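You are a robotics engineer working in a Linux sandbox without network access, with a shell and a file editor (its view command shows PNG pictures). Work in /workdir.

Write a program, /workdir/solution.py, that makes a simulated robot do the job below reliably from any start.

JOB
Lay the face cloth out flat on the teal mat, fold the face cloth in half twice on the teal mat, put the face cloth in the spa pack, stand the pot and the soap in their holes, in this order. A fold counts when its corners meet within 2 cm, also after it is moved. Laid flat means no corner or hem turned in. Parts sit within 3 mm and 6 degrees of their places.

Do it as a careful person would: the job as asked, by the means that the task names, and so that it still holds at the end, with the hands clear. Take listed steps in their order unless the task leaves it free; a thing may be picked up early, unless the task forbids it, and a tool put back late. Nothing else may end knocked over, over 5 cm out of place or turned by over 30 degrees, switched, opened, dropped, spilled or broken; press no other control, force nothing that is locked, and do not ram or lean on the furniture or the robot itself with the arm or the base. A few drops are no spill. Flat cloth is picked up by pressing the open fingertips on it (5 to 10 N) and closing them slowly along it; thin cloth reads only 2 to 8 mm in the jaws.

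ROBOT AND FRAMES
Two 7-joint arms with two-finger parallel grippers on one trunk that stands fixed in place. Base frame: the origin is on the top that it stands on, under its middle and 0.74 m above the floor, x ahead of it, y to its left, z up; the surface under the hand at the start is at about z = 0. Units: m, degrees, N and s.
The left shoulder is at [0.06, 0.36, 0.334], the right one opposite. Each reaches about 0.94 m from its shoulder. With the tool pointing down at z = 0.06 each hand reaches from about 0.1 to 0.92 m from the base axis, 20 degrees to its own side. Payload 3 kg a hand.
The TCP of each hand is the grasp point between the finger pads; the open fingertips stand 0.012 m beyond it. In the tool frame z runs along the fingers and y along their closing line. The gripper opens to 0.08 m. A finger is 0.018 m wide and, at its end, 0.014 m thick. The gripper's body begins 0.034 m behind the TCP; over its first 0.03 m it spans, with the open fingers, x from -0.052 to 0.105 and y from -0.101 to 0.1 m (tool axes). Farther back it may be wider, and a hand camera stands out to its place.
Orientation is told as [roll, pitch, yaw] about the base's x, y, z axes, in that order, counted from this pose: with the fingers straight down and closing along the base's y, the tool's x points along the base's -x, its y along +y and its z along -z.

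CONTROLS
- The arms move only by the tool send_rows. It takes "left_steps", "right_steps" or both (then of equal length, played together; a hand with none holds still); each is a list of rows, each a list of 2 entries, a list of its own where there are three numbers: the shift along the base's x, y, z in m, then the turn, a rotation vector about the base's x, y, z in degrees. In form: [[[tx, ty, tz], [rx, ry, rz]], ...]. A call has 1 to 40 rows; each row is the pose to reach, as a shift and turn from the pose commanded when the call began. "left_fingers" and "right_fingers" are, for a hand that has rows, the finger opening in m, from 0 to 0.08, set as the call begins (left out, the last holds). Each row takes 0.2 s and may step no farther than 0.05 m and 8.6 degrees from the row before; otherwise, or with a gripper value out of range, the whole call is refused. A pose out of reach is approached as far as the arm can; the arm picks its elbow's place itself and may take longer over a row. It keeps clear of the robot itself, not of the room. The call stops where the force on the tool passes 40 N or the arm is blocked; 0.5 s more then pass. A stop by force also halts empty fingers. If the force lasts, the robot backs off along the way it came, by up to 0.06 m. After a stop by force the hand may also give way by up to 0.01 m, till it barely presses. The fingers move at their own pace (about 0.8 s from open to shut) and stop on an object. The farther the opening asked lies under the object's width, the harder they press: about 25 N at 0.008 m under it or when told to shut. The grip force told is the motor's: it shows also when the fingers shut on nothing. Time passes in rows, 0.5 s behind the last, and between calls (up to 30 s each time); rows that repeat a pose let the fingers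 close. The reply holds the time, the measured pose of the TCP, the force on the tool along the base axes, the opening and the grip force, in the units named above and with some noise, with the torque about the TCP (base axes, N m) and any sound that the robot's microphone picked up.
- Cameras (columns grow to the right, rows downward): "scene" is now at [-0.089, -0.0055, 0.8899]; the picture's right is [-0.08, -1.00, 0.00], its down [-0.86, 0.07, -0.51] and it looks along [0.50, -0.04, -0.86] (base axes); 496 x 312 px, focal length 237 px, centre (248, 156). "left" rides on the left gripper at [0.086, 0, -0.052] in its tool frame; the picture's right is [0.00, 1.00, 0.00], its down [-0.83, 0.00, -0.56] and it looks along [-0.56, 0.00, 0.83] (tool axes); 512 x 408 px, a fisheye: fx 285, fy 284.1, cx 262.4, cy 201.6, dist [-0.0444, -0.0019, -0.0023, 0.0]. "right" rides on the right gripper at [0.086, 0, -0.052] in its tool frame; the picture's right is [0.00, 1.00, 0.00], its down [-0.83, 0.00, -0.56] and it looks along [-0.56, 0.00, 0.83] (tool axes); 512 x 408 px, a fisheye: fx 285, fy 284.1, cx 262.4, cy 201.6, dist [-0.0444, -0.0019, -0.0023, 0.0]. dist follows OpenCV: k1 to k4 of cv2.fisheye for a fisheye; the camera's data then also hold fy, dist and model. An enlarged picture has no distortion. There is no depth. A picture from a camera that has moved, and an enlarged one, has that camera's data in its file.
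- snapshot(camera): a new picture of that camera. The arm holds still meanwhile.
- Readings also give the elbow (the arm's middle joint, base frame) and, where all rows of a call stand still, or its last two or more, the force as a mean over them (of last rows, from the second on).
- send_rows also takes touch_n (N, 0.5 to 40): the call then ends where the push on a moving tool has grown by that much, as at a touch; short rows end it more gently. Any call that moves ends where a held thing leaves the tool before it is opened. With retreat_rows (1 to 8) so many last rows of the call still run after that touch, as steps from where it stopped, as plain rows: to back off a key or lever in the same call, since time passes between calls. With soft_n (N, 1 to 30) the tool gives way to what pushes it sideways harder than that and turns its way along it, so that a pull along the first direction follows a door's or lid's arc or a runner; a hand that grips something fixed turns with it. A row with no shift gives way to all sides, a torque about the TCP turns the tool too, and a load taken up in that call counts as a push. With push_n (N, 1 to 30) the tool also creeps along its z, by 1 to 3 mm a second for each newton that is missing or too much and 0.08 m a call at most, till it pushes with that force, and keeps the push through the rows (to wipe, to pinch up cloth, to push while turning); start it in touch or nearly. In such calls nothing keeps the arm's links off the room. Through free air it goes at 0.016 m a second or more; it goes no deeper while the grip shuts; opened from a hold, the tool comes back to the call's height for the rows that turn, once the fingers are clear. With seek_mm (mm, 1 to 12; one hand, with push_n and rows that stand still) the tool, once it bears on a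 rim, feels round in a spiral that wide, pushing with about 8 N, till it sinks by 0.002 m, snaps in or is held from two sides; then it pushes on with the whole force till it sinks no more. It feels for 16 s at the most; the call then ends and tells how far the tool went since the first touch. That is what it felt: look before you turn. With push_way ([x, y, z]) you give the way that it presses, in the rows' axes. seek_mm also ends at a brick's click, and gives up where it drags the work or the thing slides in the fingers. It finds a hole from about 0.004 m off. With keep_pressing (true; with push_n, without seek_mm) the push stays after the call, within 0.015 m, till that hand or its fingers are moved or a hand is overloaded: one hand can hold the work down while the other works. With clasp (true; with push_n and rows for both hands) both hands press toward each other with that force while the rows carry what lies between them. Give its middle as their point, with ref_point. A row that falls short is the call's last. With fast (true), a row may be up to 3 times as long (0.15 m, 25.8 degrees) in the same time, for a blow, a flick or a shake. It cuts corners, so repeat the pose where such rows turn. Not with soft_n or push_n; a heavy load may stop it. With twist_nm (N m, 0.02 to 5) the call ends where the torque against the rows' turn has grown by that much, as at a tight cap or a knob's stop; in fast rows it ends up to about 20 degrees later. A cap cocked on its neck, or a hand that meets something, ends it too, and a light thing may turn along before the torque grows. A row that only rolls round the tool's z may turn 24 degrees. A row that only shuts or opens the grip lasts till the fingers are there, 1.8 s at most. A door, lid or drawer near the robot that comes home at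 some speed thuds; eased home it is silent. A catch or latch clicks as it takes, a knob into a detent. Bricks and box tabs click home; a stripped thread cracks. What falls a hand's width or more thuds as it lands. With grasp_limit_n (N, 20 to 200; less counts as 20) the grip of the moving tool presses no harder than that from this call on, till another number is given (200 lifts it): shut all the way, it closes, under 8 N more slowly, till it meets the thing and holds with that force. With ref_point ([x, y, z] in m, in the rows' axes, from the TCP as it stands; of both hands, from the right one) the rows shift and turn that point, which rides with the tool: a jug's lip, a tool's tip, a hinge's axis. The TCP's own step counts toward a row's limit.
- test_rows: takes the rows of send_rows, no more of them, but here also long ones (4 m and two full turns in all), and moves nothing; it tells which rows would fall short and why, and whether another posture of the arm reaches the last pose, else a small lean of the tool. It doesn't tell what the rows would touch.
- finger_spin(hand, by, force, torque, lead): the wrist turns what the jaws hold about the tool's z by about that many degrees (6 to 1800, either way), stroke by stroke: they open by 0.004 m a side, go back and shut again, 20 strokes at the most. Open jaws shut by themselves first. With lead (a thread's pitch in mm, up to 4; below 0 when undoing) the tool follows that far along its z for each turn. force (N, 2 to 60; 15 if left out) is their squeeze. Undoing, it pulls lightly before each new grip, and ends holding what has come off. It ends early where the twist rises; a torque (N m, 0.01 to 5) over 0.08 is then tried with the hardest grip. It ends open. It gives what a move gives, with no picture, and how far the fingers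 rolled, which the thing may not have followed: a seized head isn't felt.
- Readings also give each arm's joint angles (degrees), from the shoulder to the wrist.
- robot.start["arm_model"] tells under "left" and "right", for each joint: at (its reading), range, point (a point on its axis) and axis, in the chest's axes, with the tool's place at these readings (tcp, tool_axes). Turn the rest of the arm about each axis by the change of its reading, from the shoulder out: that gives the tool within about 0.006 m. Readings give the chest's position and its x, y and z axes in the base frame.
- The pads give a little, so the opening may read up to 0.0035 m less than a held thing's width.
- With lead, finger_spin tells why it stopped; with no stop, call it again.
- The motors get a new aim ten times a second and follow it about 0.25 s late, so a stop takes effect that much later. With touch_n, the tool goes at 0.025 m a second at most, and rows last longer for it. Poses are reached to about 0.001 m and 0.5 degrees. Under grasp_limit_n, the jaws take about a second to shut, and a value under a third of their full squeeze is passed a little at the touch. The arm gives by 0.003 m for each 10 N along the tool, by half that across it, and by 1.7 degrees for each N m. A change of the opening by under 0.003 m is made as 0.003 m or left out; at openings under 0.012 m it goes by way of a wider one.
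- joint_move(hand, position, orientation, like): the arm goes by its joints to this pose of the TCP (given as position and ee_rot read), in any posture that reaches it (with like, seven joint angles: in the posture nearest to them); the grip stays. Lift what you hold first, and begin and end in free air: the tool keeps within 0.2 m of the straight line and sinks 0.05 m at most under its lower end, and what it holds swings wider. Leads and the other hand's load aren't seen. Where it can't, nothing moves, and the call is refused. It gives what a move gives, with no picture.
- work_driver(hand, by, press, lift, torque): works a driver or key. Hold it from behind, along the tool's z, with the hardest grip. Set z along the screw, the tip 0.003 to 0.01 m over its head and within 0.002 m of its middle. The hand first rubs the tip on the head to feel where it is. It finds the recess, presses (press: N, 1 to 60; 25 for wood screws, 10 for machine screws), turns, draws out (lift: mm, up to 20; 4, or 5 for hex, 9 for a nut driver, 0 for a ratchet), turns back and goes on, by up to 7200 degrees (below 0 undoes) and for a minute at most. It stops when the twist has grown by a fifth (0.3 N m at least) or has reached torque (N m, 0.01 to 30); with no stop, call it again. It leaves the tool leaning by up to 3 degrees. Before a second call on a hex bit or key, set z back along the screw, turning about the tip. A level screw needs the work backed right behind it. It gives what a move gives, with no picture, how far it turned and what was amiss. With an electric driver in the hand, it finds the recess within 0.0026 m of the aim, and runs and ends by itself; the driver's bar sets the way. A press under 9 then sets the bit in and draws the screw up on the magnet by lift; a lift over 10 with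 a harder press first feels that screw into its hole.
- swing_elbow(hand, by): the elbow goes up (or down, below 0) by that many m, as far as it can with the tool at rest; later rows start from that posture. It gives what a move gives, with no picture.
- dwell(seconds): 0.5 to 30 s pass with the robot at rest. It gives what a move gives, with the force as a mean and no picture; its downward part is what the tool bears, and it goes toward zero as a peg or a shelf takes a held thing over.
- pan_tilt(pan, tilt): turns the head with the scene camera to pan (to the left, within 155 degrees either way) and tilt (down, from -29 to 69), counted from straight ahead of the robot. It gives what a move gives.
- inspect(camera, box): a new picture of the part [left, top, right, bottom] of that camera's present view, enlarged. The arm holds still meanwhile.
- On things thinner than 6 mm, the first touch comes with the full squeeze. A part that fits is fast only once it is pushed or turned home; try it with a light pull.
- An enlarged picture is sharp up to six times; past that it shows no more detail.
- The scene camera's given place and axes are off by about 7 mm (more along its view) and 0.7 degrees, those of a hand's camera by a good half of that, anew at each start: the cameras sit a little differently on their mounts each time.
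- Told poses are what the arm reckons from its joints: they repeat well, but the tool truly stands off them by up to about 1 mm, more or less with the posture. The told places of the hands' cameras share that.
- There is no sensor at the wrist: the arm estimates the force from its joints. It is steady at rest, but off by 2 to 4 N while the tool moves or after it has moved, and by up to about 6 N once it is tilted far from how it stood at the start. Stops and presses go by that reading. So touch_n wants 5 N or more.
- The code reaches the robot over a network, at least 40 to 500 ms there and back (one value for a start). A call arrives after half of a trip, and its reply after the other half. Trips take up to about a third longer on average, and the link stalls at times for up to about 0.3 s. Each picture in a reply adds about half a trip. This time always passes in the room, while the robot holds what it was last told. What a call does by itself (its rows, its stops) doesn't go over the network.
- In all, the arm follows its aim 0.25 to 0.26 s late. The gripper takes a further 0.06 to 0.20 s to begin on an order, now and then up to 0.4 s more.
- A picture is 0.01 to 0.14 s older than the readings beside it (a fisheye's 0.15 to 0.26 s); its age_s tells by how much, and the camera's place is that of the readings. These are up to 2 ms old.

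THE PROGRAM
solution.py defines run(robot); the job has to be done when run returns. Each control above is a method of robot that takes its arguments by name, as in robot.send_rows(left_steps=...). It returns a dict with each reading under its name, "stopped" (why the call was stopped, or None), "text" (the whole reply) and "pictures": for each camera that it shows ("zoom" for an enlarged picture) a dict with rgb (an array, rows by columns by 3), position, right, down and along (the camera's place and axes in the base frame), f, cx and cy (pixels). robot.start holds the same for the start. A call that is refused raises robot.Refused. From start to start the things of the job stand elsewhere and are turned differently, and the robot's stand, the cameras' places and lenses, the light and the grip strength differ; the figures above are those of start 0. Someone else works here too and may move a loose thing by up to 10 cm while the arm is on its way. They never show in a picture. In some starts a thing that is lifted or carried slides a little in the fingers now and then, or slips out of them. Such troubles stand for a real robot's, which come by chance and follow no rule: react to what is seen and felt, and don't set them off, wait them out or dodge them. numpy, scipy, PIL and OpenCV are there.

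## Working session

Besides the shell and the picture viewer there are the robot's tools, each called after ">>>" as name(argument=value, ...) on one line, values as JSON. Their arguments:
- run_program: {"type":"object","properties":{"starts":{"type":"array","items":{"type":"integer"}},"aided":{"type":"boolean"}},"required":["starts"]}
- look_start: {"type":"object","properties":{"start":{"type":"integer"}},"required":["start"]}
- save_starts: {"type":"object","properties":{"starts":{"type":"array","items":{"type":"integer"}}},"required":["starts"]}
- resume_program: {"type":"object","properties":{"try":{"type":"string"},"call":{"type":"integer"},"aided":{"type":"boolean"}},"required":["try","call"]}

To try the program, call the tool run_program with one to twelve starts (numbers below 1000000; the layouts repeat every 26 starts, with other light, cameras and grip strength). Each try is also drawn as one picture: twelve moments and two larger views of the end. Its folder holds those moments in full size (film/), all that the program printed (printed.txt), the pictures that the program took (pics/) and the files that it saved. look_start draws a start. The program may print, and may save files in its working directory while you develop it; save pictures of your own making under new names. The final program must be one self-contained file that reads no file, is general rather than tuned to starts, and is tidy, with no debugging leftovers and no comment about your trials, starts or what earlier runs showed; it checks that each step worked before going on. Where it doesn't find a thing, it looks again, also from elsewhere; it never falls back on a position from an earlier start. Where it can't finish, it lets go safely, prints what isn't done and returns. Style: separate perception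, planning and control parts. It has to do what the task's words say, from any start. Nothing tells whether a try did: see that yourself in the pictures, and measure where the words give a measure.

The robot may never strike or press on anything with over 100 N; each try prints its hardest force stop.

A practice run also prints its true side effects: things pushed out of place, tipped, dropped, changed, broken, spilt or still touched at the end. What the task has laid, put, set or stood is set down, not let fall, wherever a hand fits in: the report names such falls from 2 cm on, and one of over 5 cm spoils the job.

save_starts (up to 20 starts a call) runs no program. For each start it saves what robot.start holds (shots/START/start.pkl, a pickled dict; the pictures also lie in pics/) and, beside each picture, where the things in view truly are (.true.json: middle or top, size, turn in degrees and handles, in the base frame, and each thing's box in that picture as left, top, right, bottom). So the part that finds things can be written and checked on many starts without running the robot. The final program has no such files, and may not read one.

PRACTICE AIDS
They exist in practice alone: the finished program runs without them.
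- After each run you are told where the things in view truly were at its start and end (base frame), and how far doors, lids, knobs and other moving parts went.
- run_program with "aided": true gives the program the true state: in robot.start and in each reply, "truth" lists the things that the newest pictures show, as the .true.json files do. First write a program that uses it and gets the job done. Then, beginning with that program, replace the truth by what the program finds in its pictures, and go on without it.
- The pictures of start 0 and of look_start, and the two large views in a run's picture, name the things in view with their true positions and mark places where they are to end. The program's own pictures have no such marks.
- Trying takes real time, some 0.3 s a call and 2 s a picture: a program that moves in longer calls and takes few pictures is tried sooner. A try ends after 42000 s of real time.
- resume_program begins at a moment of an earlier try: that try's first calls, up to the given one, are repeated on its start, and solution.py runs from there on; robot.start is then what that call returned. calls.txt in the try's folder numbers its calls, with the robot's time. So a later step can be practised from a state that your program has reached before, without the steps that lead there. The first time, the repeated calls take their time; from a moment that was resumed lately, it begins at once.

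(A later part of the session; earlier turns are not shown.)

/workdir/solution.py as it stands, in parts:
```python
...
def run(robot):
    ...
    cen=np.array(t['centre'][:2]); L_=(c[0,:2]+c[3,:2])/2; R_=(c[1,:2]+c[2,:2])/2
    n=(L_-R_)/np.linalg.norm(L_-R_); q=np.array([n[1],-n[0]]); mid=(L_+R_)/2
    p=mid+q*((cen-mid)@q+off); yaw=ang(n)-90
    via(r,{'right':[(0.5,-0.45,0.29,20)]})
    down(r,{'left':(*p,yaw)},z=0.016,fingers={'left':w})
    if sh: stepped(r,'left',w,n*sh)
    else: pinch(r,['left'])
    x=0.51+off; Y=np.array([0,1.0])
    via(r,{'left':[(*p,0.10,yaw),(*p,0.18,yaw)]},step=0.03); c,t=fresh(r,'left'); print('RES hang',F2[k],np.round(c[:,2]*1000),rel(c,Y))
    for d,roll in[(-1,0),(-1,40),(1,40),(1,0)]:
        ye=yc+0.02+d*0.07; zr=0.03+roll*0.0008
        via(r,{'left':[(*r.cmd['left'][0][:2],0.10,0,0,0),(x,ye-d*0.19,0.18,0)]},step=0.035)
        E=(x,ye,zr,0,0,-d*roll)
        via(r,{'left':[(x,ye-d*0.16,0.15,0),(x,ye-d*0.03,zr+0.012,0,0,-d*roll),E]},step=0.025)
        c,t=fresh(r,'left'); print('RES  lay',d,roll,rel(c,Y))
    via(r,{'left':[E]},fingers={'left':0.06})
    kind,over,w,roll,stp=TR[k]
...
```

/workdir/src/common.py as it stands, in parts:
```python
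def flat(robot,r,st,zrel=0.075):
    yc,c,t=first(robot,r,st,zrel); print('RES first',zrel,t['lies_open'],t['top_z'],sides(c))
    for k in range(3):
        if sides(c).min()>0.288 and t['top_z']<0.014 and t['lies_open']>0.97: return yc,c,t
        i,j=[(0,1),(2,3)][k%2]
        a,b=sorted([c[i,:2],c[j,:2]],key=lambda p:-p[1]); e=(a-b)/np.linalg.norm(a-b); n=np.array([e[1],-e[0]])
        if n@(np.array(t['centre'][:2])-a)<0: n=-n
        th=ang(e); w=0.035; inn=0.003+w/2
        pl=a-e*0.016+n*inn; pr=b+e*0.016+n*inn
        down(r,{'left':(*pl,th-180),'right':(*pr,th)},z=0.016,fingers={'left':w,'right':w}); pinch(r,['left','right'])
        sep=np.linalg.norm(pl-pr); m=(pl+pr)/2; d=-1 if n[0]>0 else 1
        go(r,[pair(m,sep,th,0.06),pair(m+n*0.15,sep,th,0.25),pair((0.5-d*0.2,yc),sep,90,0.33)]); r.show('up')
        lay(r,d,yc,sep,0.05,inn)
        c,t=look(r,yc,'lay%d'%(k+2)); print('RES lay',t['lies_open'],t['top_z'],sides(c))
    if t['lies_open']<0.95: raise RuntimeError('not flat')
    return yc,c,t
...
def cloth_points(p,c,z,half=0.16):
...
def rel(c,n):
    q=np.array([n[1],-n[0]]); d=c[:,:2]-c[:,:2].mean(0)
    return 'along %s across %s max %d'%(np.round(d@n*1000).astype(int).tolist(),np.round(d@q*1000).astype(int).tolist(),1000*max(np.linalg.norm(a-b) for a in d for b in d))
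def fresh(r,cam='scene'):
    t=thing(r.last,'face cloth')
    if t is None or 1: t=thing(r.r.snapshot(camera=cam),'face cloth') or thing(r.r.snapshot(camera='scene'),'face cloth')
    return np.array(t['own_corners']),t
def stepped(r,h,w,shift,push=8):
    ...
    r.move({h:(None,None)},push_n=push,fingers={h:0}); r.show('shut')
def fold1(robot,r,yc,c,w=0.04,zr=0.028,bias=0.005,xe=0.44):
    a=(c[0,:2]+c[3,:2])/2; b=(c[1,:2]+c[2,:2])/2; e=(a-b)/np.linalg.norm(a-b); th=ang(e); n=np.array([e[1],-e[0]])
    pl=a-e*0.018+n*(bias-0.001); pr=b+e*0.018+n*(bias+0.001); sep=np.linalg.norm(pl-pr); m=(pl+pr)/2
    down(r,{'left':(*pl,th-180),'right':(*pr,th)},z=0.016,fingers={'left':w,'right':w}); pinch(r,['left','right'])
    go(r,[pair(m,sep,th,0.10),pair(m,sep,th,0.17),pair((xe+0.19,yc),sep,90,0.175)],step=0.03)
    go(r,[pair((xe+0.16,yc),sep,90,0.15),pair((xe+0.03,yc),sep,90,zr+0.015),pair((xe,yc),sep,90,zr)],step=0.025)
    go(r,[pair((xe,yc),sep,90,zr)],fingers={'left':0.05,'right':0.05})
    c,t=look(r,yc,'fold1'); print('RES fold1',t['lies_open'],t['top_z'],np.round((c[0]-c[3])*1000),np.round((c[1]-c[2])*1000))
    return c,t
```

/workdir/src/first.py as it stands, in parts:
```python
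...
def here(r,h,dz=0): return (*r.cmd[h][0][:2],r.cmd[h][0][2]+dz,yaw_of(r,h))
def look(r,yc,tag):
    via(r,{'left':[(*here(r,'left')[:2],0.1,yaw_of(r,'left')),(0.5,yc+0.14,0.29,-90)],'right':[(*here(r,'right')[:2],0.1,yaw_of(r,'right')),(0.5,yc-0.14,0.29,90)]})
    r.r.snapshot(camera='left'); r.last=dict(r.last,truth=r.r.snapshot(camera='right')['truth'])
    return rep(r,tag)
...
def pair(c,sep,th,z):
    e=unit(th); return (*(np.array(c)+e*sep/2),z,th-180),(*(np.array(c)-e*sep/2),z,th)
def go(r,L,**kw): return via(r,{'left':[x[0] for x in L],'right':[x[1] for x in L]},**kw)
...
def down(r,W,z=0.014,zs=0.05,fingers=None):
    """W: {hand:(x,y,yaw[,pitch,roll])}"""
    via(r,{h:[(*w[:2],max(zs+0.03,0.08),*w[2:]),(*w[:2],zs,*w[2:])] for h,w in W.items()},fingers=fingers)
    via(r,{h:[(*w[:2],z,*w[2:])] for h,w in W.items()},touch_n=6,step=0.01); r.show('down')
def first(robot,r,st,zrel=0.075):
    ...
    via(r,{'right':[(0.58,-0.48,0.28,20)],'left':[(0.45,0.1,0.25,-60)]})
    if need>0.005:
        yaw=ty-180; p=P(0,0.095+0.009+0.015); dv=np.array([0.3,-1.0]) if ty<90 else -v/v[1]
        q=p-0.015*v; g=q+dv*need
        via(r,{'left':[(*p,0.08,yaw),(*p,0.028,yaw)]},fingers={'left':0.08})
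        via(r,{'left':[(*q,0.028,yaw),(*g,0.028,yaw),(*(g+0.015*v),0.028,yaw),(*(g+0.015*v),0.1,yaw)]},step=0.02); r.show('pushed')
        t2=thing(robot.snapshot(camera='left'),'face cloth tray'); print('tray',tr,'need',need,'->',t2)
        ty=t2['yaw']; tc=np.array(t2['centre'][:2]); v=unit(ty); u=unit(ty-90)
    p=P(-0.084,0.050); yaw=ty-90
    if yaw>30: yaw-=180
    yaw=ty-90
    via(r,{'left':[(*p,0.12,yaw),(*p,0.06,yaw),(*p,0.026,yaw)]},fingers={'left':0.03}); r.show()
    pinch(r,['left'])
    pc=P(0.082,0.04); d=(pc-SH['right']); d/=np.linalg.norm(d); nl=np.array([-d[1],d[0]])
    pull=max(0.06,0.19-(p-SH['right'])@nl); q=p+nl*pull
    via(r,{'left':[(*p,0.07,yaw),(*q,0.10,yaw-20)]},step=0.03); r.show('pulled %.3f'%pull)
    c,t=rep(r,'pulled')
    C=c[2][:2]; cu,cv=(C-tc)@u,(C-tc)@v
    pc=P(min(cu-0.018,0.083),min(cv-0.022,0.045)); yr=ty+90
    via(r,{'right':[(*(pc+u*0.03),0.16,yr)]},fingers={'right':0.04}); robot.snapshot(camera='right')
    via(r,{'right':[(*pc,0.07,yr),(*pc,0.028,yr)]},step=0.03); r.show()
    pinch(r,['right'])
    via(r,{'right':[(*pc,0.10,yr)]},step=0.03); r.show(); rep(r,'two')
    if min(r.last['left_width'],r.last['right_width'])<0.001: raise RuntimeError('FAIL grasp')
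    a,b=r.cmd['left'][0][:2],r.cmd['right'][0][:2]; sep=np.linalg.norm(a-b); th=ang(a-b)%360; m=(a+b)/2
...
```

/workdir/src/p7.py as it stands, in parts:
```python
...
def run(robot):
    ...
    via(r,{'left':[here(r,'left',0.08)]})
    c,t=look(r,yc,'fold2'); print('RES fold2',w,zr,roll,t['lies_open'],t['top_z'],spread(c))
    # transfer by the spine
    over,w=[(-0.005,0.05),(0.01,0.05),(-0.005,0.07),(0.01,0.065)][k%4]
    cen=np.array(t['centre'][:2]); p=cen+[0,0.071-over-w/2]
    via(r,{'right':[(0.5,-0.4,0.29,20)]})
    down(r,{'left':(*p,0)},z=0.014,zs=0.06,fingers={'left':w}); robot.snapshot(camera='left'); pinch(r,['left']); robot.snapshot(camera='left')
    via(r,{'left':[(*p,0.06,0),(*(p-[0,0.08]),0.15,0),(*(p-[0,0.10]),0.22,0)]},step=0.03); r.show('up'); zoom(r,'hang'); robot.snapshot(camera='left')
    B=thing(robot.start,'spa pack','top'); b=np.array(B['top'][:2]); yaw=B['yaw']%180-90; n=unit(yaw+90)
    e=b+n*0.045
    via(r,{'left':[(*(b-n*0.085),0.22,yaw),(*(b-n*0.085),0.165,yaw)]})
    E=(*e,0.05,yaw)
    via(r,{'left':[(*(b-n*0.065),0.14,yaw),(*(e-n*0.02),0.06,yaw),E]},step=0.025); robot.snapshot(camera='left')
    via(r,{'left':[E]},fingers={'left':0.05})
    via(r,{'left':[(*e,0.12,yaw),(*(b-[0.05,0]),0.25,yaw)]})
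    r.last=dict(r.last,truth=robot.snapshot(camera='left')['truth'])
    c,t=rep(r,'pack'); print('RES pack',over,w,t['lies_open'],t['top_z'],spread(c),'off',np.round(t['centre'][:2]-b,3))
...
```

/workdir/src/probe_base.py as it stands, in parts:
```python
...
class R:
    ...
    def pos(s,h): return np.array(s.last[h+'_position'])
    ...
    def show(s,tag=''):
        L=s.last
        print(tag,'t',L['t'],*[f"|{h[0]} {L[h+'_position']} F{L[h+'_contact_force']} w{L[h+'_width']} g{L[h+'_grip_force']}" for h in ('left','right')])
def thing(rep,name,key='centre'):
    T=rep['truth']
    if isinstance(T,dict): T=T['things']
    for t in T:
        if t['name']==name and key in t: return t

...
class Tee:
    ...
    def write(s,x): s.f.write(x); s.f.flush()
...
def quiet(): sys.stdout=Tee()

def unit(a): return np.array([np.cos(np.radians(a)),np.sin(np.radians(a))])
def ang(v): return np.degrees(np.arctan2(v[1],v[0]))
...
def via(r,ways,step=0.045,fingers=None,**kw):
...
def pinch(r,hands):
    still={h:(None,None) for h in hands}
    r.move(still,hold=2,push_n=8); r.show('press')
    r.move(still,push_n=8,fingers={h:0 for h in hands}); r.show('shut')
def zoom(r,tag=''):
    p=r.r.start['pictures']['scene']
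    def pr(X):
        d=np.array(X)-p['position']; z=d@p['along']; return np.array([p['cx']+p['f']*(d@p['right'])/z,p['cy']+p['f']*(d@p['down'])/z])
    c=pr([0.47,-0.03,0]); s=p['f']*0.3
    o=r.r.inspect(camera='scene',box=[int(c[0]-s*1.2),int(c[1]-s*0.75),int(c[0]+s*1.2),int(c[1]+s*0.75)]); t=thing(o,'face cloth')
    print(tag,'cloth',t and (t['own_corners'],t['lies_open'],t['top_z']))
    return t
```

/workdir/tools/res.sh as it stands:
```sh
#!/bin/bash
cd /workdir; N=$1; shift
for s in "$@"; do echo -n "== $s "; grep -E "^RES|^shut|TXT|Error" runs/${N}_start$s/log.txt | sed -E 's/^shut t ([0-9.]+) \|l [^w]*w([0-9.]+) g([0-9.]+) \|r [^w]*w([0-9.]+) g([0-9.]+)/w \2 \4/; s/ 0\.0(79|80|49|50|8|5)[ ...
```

```bash
cd /workdir; tools/res.sh 016 2 28 80 106 5 31 57 12 38 11 | grep -vE "^  (first|lay [01]\.)" | sed 's/along //; s/across //; s/, / /g'
```

```text
== 2 w 0.0046;w 0.0042 0.0056;
  fold1 0.54 0.018 [-9.  7.  4.] [-10.   3.  -3.];w 0.0073;
  hang (0 0.04 0) [11. 13. 31. 25.] [22 -9 -38 24] [-1 -4 7 -3] max 62;
   lay -1 0 [16 8 -40 15] [-2 -6 22 -13] max 65;
   lay -1 40 [20 14 -42 9] [-3 -11 29 -16] max 69;
   lay 1 40 [18 7 -13 -12] [-12 -19 11 18] max 42;
   lay 1 0 [12 1 -4 -8] [-23 -26 20 29] max 55;
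  packet ('spine' -0.004 0.05 12 0) 0.28 0.046 [11 0 -4 -7] [-22 -25 15 32] max 57;w 0.0088;
  packet  0.27 0.046 [4 -19 -10 23] [-22 -30 27 26] max 70;w 0.0101;
  packet  0.32 0.051 [7 -20 8 6] [-37 -78 86 30] max 166;w 0.0084;
  packet  0.32 0.053 [33 -38 10 -7] [-48 -85 97 36] max 188;
== 28 w 0.004;w 0.004 0.004;
  fold1 0.54 0.018 [-6. 10.  2.] [-6. 10. -3.];w 0.004;
  hang (0 0.04 1) [ 8.  4.  8. 36.] [90 -106 -12 27] [-72 -23 42 52] max 202;
   lay -1 0 [86 -88 4 -2] [-82 -16 43 54] max 186;
   lay -1 40 [85 -75 2 -12] [-74 -34 48 60] max 165;
   lay 1 40 [71 -83 -15 28] [-74 -58 61 69] max 168;
   lay 1 0 [90 -88 -14 14] [-76 -56 61 70] max 179;
  packet ('spine' -0.004 0.065 12 0) 0.33 0.041 [88 -86 -15 13] [-77 -57 62 71] max 175;w 0.0137;
  packet  0.36 0.034 [-41 -44 30 55] [-64 -59 65 58] max 155;w 0.0148;
  packet  0.35 0.034 [-21 -34 13 40] [-72 -55 72 55] max 147;w 0.014;
  packet  0.35 0.035 [-18 -38 10 46] [-73 -63 68 67] max 154;
== 80 w 0.0043;w 0.004 0.0079;
  fold1 0.54 0.018 [-9. 17.  3.] [11. 14.  0.];w 0.0086;
  hang (0 0.04 -1) [13. 21. 21. 36.] [13 -13 -20 19] [-6 0 6 -2] max 39;
   lay -1 0 [12 1 -12 0] [-7 -4 9 0] max 28;
   lay -1 40 [13 3 -14 -1] [-6 -4 10 -1] max 31;
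   lay 1 40 [-12 -18 -25 53] [2 3 7 -12] max 80;
   lay 1 0 [-24 -24 -28 76] [4 6 12 -22] max 109;
  packet ('spine' -0.004 0.05 12 1) 0.3 0.037 [-25 -25 -29 78] [4 6 11 -21] max 111;   TXT stopped in row 1 (left hand): the held thing left the tool; the commanded pose is now the measured one;   TXT stopped in row 1 (left hand): the held thing left the tool; the commanded pose is now the measured one;w 0.0097;
  packet  0.29 0.038 [-25 -27 -20 73] [6 -3 16 -20] max 101;   TXT stopped in row 1 (left hand): the held thing left the tool; the commanded pose is now the measured one;w 0.0104;
  packet  0.28 0.039 [-14 -16 -8 37] [0 -11 9 3] max 54;w 0.009;
  packet  0.28 0.049 [-8 -12 -14 33] [3 -9 7 -3] max 48;
== 106 w 0.004;w 0.0036 0.0044;
  fold1 0.54 0.018 [-5.  7.  2.] [-11.   3.   0.];w 0.004;
  hang (0.03 0.04 0) [ 8.  4. 38. 27.] [138 -125 -22 10] [1 -3 18 -18] max 263;
   lay -1 0 [110 -132 -1 24] [6 0 15 -20] max 242;
   lay -1 40 [96 -128 5 26] [12 -8 16 -19] max 224;
   lay 1 40 [116 -129 8 6] [15 -41 33 -8] max 251;
   lay 1 0 [122 -123 -2 4] [14 -42 34 -7] max 251;
  packet ('spine' -0.004 0.065 12 1) 0.31 0.055 [119 -116 -7 5] [17 -41 32 -8] max 242;   TXT stopped in row 1 (left hand): the held thing left the tool; the commanded pose is now the measured one;w 0.0088;
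  packet  0.3 0.049 [115 -114 -5 4] [30 -34 21 -17] max 237;   TXT stopped in row 1 (left hand): the held thing left the tool; the commanded pose is now the measured one;w 0.01;
  packet  0.27 0.054 [103 -89 -11 -4] [34 -52 29 -11] max 210;w 0.0104;
  packet  0.28 0.049 [106 -89 -10 -7] [29 -45 28 -13] max 208;
== 5 w 0.0043;w 0.0041 0.0059;
  fold1 0.54 0.018 [-6.  9.  1.] [-3.  9. -5.];w 0.0092;
  hang (0.03 0.05 1) [21. 26. 38. 36.] [8 -8 -20 20] [-3 -6 15 -7] max 45;
   lay -1 0 [16 3 -22 4] [-3 -13 16 -1] max 41;
   lay -1 40 [11 3 -19 5] [1 -9 22 -14] max 43;
   lay 1 40 [-8 -12 5 16] [4 -6 19 -16] max 36;
   lay 1 0 [-9 -13 -5 26] [6 -2 20 -24] max 53;
  packet ('spine' -0.004 0.04 15 0) 0.29 0.036 [-9 -13 -6 27] [5 -2 20 -22] max 53;w 0.0092;
  packet  0.29 0.047 [-6 -7 -4 16] [1 -4 26 -23] max 52;w 0.0124;
  packet  0.3 0.042 [-6 -9 -6 19] [-2 -10 25 -14] max 46;w 0.0111;
  packet  0.3 0.036 [-8 -12 -5 23] [-2 -19 19 0] max 39;
== 31 w 0.006;w 0.0044 0.007;
  fold1 0.54 0.018 [-6.  8. -3.] [-13.   6.   0.];   TXT stopped in row 1 (left hand): the held thing left the tool; the commanded pose is now the measured one;w 0.0122;
  hang (0.03 0.05 -1) [27. 31. 40. 44.] [11 -7 -29 24] [3 -10 6 2] max 53;
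   lay -1 0 [11 4 -16 1] [-1 -14 16 1] max 36;
   lay -1 40 [13 6 -16 -3] [0 -14 13 0] max 34;
   lay 1 40 [-10 -18 4 25] [6 -8 16 -15] max 43;
   lay 1 0 [-18 -22 6 32] [8 -6 20 -21] max 57;
  packet ('spine' 0.02 0.08 0 0) 0.31 0.036 [-18 -22 7 34] [6 -8 21 -20] max 58;w 0.0174;
  packet  0.3 0.04 [-15 -19 12 22] [7 -5 22 -22] max 47;w 0.0203;
  packet  0.28 0.039 [-15 -16 17 13] [7 -3 22 -25] max 47;w 0.0239;
  packet  0.25 0.045 [-19 -12 27 4] [6 0 21 -26] max 52;
== 57 w 0.0046;w 0.0044 0.0082;
  fold1 0.54 0.018 [-7.  6.  2.] [-11.   4.  -4.];w 0.0066;
  hang (0.055 0.04 0) [ 9.  3. 34. 34.] [114 -150 14 21] [0 -2 1 0] max 264;
   lay -1 0 [63 -129 32 35] [-12 61 -25 -25] max 205;
   lay -1 40 [35 -77 19 22] [-12 74 -32 -28] max 143;
   lay 1 40 [50 -14 -22 -14] [-70 90 -14 -6] max 172;
   lay 1 0 [58 -18 -36 -3] [-66 90 -11 -13] max 173;
  packet ('crease' -0.004 0.05 12 0) 0.29 0.047 [59 -11 -30 -19] [-68 90 -11 -11] max 172;w 0.0124;
  packet  0.39 0.049 [72 -74 1 2] [-74 80 -3 -3] max 212;w 0.0126;
  packet  0.33 0.047 [62 -94 21 10] [-60 32 4 24] max 181;w 0.0086;
  packet  0.29 0.048 [54 -84 27 3] [-54 30 -4 28] max 161;
== 12 w 0.004;w 0.0038 0.0041;
  fold1 0.53 0.024 [-8. 12.  1.] [-7.  8. -5.];w 0.004;
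  hang (-0.03 0.04 0) [5. 3. 9. 3.] [55 -76 -21 41] [-46 24 27 -6] max 148;
   lay -1 0 [43 -50 -11 17] [-70 33 24 14] max 138;
   lay -1 40 [40 -45 -13 18] [-76 27 28 19] max 133;
   lay 1 40 [1 -40 10 29] [-74 -19 49 44] max 123;
   lay 1 0 [-14 -22 10 25] [-52 -44 45 51] max 110;
  packet ('corner' -0.004 0.06 12 0) 0.32 0.051 [-13 -20 8 25] [-50 -47 46 52] max 108;w 0.0083;
  packet  0.34 0.045 [-12 -17 15 13] [-77 -72 99 50] max 178;w 0.0119;
  packet  0.41 0.044 [-9 -16 30 -6] [-84 -68 115 38] max 202;w 0.0139;
  packet  0.41 0.039 [-5 -11 22 -7] [-85 -71 121 35] max 207;
== 38 w 0.0051;w 0.0049 0.0043;
  fold1 0.54 0.017 [-6.  6. -3.] [-10.   3.  -3.];w 0.0035;
  hang (0 0.032 0) [ 9.  3.  9. 10.] [110 -123 -12 26] [-25 -40 67 -4] max 233;
   lay -1 0 [80 -67 -30 19] [-71 -27 115 -16] max 216;
   lay -1 40 [81 -66 -42 26] [-75 -31 117 -11] max 228;
   lay 1 40 [74 -75 4 -4] [-14 -71 91 -4] max 180;
   lay 1 0 [78 -70 -8 1] [-2 -78 83 -4] max 172;
  packet ('bow' 0.0 0.075 0 0) 0.27 0.055 [73 -65 -13 4] [-1 -85 89 -2] max 181;w 0.013;
  packet  0.25 0.06 [-35 -64 41 59] [7 -27 30 -9] max 124;w 0.0143;
  packet  0.28 0.048 [-52 -68 75 44] [8 -17 30 -20] max 150;w 0.0111;
  packet  0.28 0.067 [-47 -51 61 38] [23 -32 20 -12] max 123;
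== 11 w 0.0041;w 0.0037 0.0095;
  fold1 0.54 0.019 [-13.  11.   3.] [-12.   8.   0.];w 0.0082;
  hang (0.015 0.045 0) [19. 25. 38. 33.] [9 -10 -14 16] [-7 -4 20 -7] max 40;
   lay -1 0 [14 1 -22 9] [-2 -7 19 -9] max 41;
   lay -1 40 [14 3 -23 8] [0 -8 20 -12] max 44;
   lay 1 40 [-8 -10 3 14] [2 -3 14 -11] max 27;
   lay 1 0 [-11 -11 -2 23] [-3 -6 14 -6] max 34;
  packet ('open' 0.015 0.07 0 0) 0.29 0.039 [-12 -11 -2 23] [-3 -6 15 -5] max 35;w 0.016;
  packet  0.3 0.039 [-13 -13 0 25] [-6 -8 18 -6] max 38;w 0.0173;
  packet  0.3 0.036 [-14 -13 1 27] [-5 -6 17 -6] max 41;w 0.016;
  packet  0.3 0.035 [-16 -16 3 27] [-6 -6 17 -5] max 43;
```

```bash
cd /workdir; python3 - <<'E'
import re,numpy as np,ast,glob
rows=[]
for f in sorted(glob.glob('runs/01[56]_*/log.txt')):
    L=open(f).read().split('\n')
    for i,l in enumerate(L):
        if l.startswith('lay2'):
            c=np.array(ast.literal_eval(re.search(r'(\[\[.*?\]\])',l).group(1)))
            la=[x for x in L[:i] if x.startswith('laid')][-1]; h=[x for x in L[:i] if x.startswith('held')][-1]
            hc=np.array(ast.literal_eval(re.search(r'(\[\[.*?\]\])',h).group(1)))
            pl,pr=[np.array(ast.literal_eval(x)) for x in re.findall(r'\|[lr] (\[.*?\])',la)]
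            w=re.findall(r' w([0-9.]+)',la)
            rows.append([*(c[0]-pl)[:2],*(c[1]-pr)[:2],*(hc[0]-pl),*(hc[1]-pr),float(w[0]),float(w[1])])
R=np.array(rows)*1000; np.set_printoptions(linewidth=200,suppress=True,precision=1); print(np.round(R).astype(int)); print(R.mean(0)); print(R.std(0))
E
```

```text
[[-29  20 -47 -14  -2  17 -14 -15 -10 -16   3   4]
 [-35  14 -44 -18  -2  17 -15 -11 -10 -27   4   4]
 [-40  11 -37 -10   0  14 -15 -13  -9 -25   4   5]
 [-31  19 -43 -12  -1  18 -15  -9 -10 -27   4   5]
 [-49  16 -29  -9  -1  15 -12  -7 -10 -27   4   3]
 [-36  14 -46 -14  -1  13 -13 -10 -10 -27   4   4]
 [-36  17 -35 -14  -1  16 -14 -10 -10 -19   4   5]
 [-31  20 -34 -11  -1  16 -14  -8  -8 -29   4   3]
 [-45   5 -24 -13  -2  16 -13 -12  -6 -30   4   4]
 [-34  22 -47  -3  -2  13 -14 -11 -10 -25   4   4]
 [-40  22 -32  -7  -2  14 -14 -10  -8 -26   4   3]
 [-41  23 -33 -11   0  13 -14  -9 -10 -27   4   3]
 [-31  20 -46 -15  -1  17 -13 -11 -11 -25   3   4]
 [-38  12 -29 -20  -2  17 -14 -10  -6 -29   5   5]
 [-42  22 -33  -9   0  13 -14 -10 -10 -27   4   5]
 [-41  15 -44 -14  -1  14 -14 -11  -9 -25   3   4]
 [-29  28 -47   7  -1  19 -14 -10  -9 -26   4   4]
 [-31  22 -35  -7  -1  14 -14 -12  -9 -27   4   4]
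 [-37  10 -43 -16  -1  12 -14 -11  -9 -27   5   4]
 [-35  20 -32  -9  -1  12 -15  -9  -9 -27   4   3]
 [-33  25 -43  -2  -1  12 -15  -9 -11 -26   4   7]]
[-36.4  17.8 -38.2 -10.5  -1.   14.8 -14.1 -10.2  -9.1 -25.9   3.9   4. ]
[5.5 5.4 7.1 6.  0.5 2.  0.6 1.6 1.3 3.  0.5 1. ]
```

```bash
cd /workdir; grep -h -E "^press|^shut|^ t" runs/016_start109/log.txt runs/016_start37/log.txt runs/015_start83/log.txt | cut -c1-90; python3 - <<'E'
s=open('src/first.py').read()
s=s.replace("""    pinch(r,['left'])
    pc=""","""    pinch(r,['left'])
    for w in (0.04,0.045):
        if r.last['left_width']>0.003: break
        p=P(-0.08,0.08-w/2-0.014); via(r,{'left':[here(r,'left',0.02),(*p,0.05,yaw)]},fingers={'left':w}); via(r,{'left':[(*p,0.02,yaw)]},touch_n=6,step=0.01); pinch(r,['left'])
    pc=""")
s=s.replace("p=P(-0.084,0.050); yaw","p=P(-0.082,0.047); yaw").replace("(*p,0.026,yaw)]},fingers={'left':0.03})","(*p,0.026,yaw)]},fingers={'left':0.036})")
open('src/first.py','w').write(s)
s=open('src/common.py').read()
s=s.replace("bias=0.005,xe=0.44):","bias=0.0,xe=0.44,roll=0):").replace("(bias-0.001)","bias").replace("(bias+0.001)","bias")
s=s.replace("""    go(r,[pair((xe+0.16,yc),sep,90,0.15),pair((xe+0.03,yc),sep,90,zr+0.015),pair((xe,yc),sep,90,zr)],step=0.025)
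    go(r,[pair((xe,yc),sep,90,zr)],fingers""","""    zr+=roll*0.00085; lean=lambda p:((*p[0],0,roll),(*p[1],0,-roll))
    go(r,[pair((xe+0.16,yc),sep,90,0.15),lean(pair((xe+0.03,yc),sep,90,zr+0.015)),lean(pair((xe,yc),sep,90,zr))],step=0.025)
    go(r,[lean(pair((xe,yc),sep,90,zr))],fingers""")
open('src/common.py','w').write(s)
E
cat > src/p9.py <<'E'
STARTS=[2,28,80,106,5,31,57,83,12,38,11,63]
#     w, over, lat, zrel
F2=[(0.055,0.003,0.075,0.045),(0.055,0.012,0.075,0.055),(0.065,0.003,0.075,0.055),(0.055,0.003,0.05,0.045),(0.055,0.012,0.05,0.055),(0.065,0.003,0.05,0.045),
    (0.05,0.003,0.035,0.045),(0.06,0.010,0.035,0.055),(0.05,-0.004,0.06,0.04),(0.06,-0.004,0.06,0.045),(0.07,0.012,0.06,0.055),(0.048,0.008,0.06,0.045)]
def run(robot):
    quiet()
    import time,os; T0=time.time(); st=int(os.getcwd().split('start')[-1]); k=STARTS.index(st)
    r=R(robot); Y=np.array([0,1.0]); X=np.array([1.0,0])
    yc,c,t=flat(robot,r,st,0.065)
    print('RES f1 variant',k%4)
    c,t=fold1(robot,r,yc,c,xe=0.45,**[{},dict(roll=40),dict(bias=0.009),{}][k%4])
    if k%4==3:
        a=c[3,:2]+[-0.035,-0.03]; b=c[2,:2]+[-0.035,0.03]; z=[0.021,0.019,0.017][k//4]; d=np.array([-0.012,-0.003])
        via(r,{'left':[(*a,0.06,-90),(*a,0.03,-90),(*a,z,-90)],'right':[(*b,0.06,90),(*b,0.03,90),(*b,z,90)]},fingers={'left':0.02,'right':0.02}); r.show('touch')
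        via(r,{'left':[(*(a+d),z,-90),(*(a+d),z,-90),(*(a+d),0.04,-90)],'right':[(*(b+d),z,90),(*(b+d),z,90),(*(b+d),0.04,90)]},step=0.004)
        c0=c; c,t=look(r,yc,'drag'); print('RES drag',z,np.round((c-c0)[:,:2]*1000).tolist(),np.round((c[0]-c[3])*1000),np.round((c[1]-c[2])*1000))
    w,over,lat,zr=F2[k]; inn=over+w/2
    K=(c[0,:2]+c[3,:2])/2; R_=(c[1,:2]+c[2,:2])/2; n=(K-R_)/np.linalg.norm(K-R_); q=np.array([n[1],-n[0]])
    p=K-n*inn-q*lat; yaw=ang(n)-90
    via(r,{'right':[(0.5,-0.45,0.29,20)]})
    down(r,{'left':(*p,yaw)},z=0.016,fingers={'left':w}); pinch(r,['left']); robot.snapshot(camera='left')
    x=0.58-lat; yp=yc+0.01; H=0.30-inn
    via(r,{'left':[(*p,0.06,yaw),(*(p-n*0.12),0.22,yaw),(x,yp+0.13,H+0.03,0)]},step=0.035); t=zoom(r,'hang'); c=np.array(t['own_corners']); print('RES hang',F2[k],np.round((c-r.pos('left'))*1000).astype(int).tolist())
    via(r,{'left':[(x,yp+0.10,H-0.01,0),(x,yp-0.07,H-0.135,0),(x,yp-0.085,H-0.155,0)]},step=0.025); t=zoom(r,'half'); c=np.array(t['own_corners']); F=(c[1,:2]+c[2,:2])/2
    print('RES half',np.round((c[1]-c[2])*1000),'F',np.round((F-[0.58,yp+0.075])*1000))
    e=F-Y*(inn+0.008)-X*lat; s=r.cmd['left'][0]
    E=(*e,zr,0)
    via(r,{'left':[(*(s[:2]+(e-s[:2])*0.5),s[2]-0.015,0),(*(s[:2]+(e-s[:2])*0.85),zr+0.018,0),E]},step=0.02); t=zoom(r,'over'); robot.snapshot(camera='left')
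    via(r,{'left':[E]},fingers={'left':w})
    def above(tag,cen):
        via(r,{'left':[here(r,'left',0.06),(cen[0]+0.075,cen[1],0.25,0,25)]})
        o=robot.snapshot(camera='left'); t=thing(o,'face cloth'); c=np.array(t['own_corners'])
        print('RES',tag,t['lies_open'],t['top_z'],rel(c,Y)); return c,t,o
    c,t,o=above('fold2',(0.5,yp)); print('RES land',np.round(((c[0,:2]+c[3,:2])/2-e-Y*inn-X*lat)*1000),'bottom moved',np.round(((c[1,:2]+c[2,:2])/2-F)*1000))
    w,over,zr=[(0.07,0.015,0.05),(0.08,0.012,0.055),(0.07,0.008,0.06)][k%3]; inn=over+w/2
    cen=np.array(t['centre'][:2]); P=cloth_points(o['pictures']['left'],cen,0.015); tip=P[np.abs(P[:,0]-cen[0])<0.02][:,1].max()
    p=np.array([cen[0]+[0.0,0.02][k//3%2],tip-inn])
    down(r,{'left':(*p,0)},z=0.014,zs=0.06,fingers={'left':w}); pinch(r,['left']); robot.snapshot(camera='left')
    via(r,{'left':[(*p,0.06,0),(*(p-[0,0.06]),0.14,0),(*(p-[0,0.07]),0.22,0)]},step=0.03); zoom(r,'hang')
    B=thing(robot.start,'spa pack','top'); b=np.array(B['top'][:2]); yaw=B['yaw']%180-90; n=unit(yaw+90)
    b2=b+(p[0]-cen[0])*unit(yaw); e=b2+n*(0.08-inn-0.008)
    via(r,{'left':[(*(b2-n*0.08),0.22,yaw),(*(b2-n*0.08),0.145,yaw)]})
    E=(*e,zr,yaw)
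    via(r,{'left':[(*(b2-n*0.06),0.12,yaw),(*(e-n*0.015),zr+0.01,yaw),E]},step=0.025); robot.snapshot(camera='left')
    via(r,{'left':[E]},fingers={'left':w})
    c,t,o=above('pack %s'%((w,over,zr),),b); print('RES off',np.round((t['centre'][:2]-b)*1000))
    print('real',time.time()-T0)
E
cat src/probe_base.py src/first.py src/common.py src/p9.py > solution.py; for s in 2 28 106; do python3 tools/dry.py $s 2>&1 | tail -3; done
```

```text
 t 6.3 |l [0.2905, -0.2597, 0.0261] F[-0.5, 1.3, 1.7] w0.0297 g0.0 |r [0.5803, -0.4783, 0.
press t 7.4 |l [0.2905, -0.2595, 0.021] F[-0.9, 2.0, 4.4] w0.0297 g0.0 |r [0.5802, -0.4784
shut t 8.8 |l [0.2904, -0.2599, 0.0203] F[-2.0, 2.3, 6.7] w0.0 g28.1 |r [0.5802, -0.4784, 
 t 18.1 |l [0.2486, -0.1093, 0.0976] F[-0.2, 0.0, 1.5] w0.0 g27.9 |r [0.4557, -0.2491, 0.0
press t 19.3 |l [0.2486, -0.1094, 0.0976] F[-0.3, -0.1, 1.4] w0.0 g27.7 |r [0.4563, -0.249
shut t 21.2 |l [0.2486, -0.1094, 0.0976] F[-0.2, -0.1, 1.5] w0.0 g27.5 |r [0.4555, -0.2494
 t 22.4 |l [0.2486, -0.1094, 0.0975] F[-0.3, -0.1, 1.5] w0.0 g28.0 |r [0.4553, -0.2484, 0.
 t 12.2 |l [0.3649, -0.2268, 0.0262] F[-1.0, -0.4, 1.5] w0.0296 g0.1 |r [0.5803, -0.4787, 
press t 13.5 |l [0.3647, -0.2262, 0.0213] F[-1.0, 0.3, 2.7] w0.0296 g0.0 |r [0.5803, -0.47
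shut t 19.3 |l [0.3648, -0.2267, 0.0198] F[-2.9, 0.4, 8.5] w0.0012 g2.5 |r [0.5802, -0.478
 t 29.6 |l [0.3614, -0.2183, 0.0674] F[-0.6, 0.6, -1.6] w0.0 g0.2 |r [0.5402, -0.2183, 0.1
press t 30.9 |l [0.3614, -0.2182, 0.0674] F[-0.5, 0.6, -1.7] w0.0 g0.0 |r [0.5398, -0.2183
shut t 32.2 |l [0.3614, -0.2182, 0.0674] F[-0.5, 0.5, -1.6] w0.0 g0.0 |r [0.5398, -0.2182,
 t 33.1 |l [0.3614, -0.2182, 0.0674] F[-0.4, 0.6, -1.7] w0.0 g0.0 |r [0.5398, -0.2182, 0.0
 t 6.3 |l [0.2898, -0.2585, 0.0258] F[-2.4, 1.0, 1.1] w0.0298 g0.1 |r [0.5804, -0.4779, 0.
press t 7.5 |l [0.2904, -0.2581, 0.0213] F[-1.5, 1.3, 2.9] w0.0298 g0.1 |r [0.5804, -0.478
shut t 9.6 |l [0.2907, -0.2594, 0.0203] F[-1.0, 0.6, 8.8] w0.0 g32.2 |r [0.5804, -0.4779, 
 t 20.3 |l [0.2489, -0.1099, 0.0972] F[0.5, 0.7, 0.8] w0.0 g31.8 |r [0.4556, -0.2492, 0.02
press t 21.6 |l [0.2489, -0.1099, 0.0972] F[0.4, 0.5, 0.6] w0.0 g32.0 |r [0.4559, -0.2492,
shut t 23.3 |l [0.2489, -0.1099, 0.0972] F[0.5, 0.6, 0.7] w0.0 g31.8 |r [0.456, -0.2489, 0
 t 24.5 |l [0.2489, -0.1099, 0.0972] F[0.5, 0.7, 0.5] w0.0 g31.9 |r [0.4545, -0.249, 0.098
dry ok 72 139
dry ok 72 139
dry ok 75 146
```

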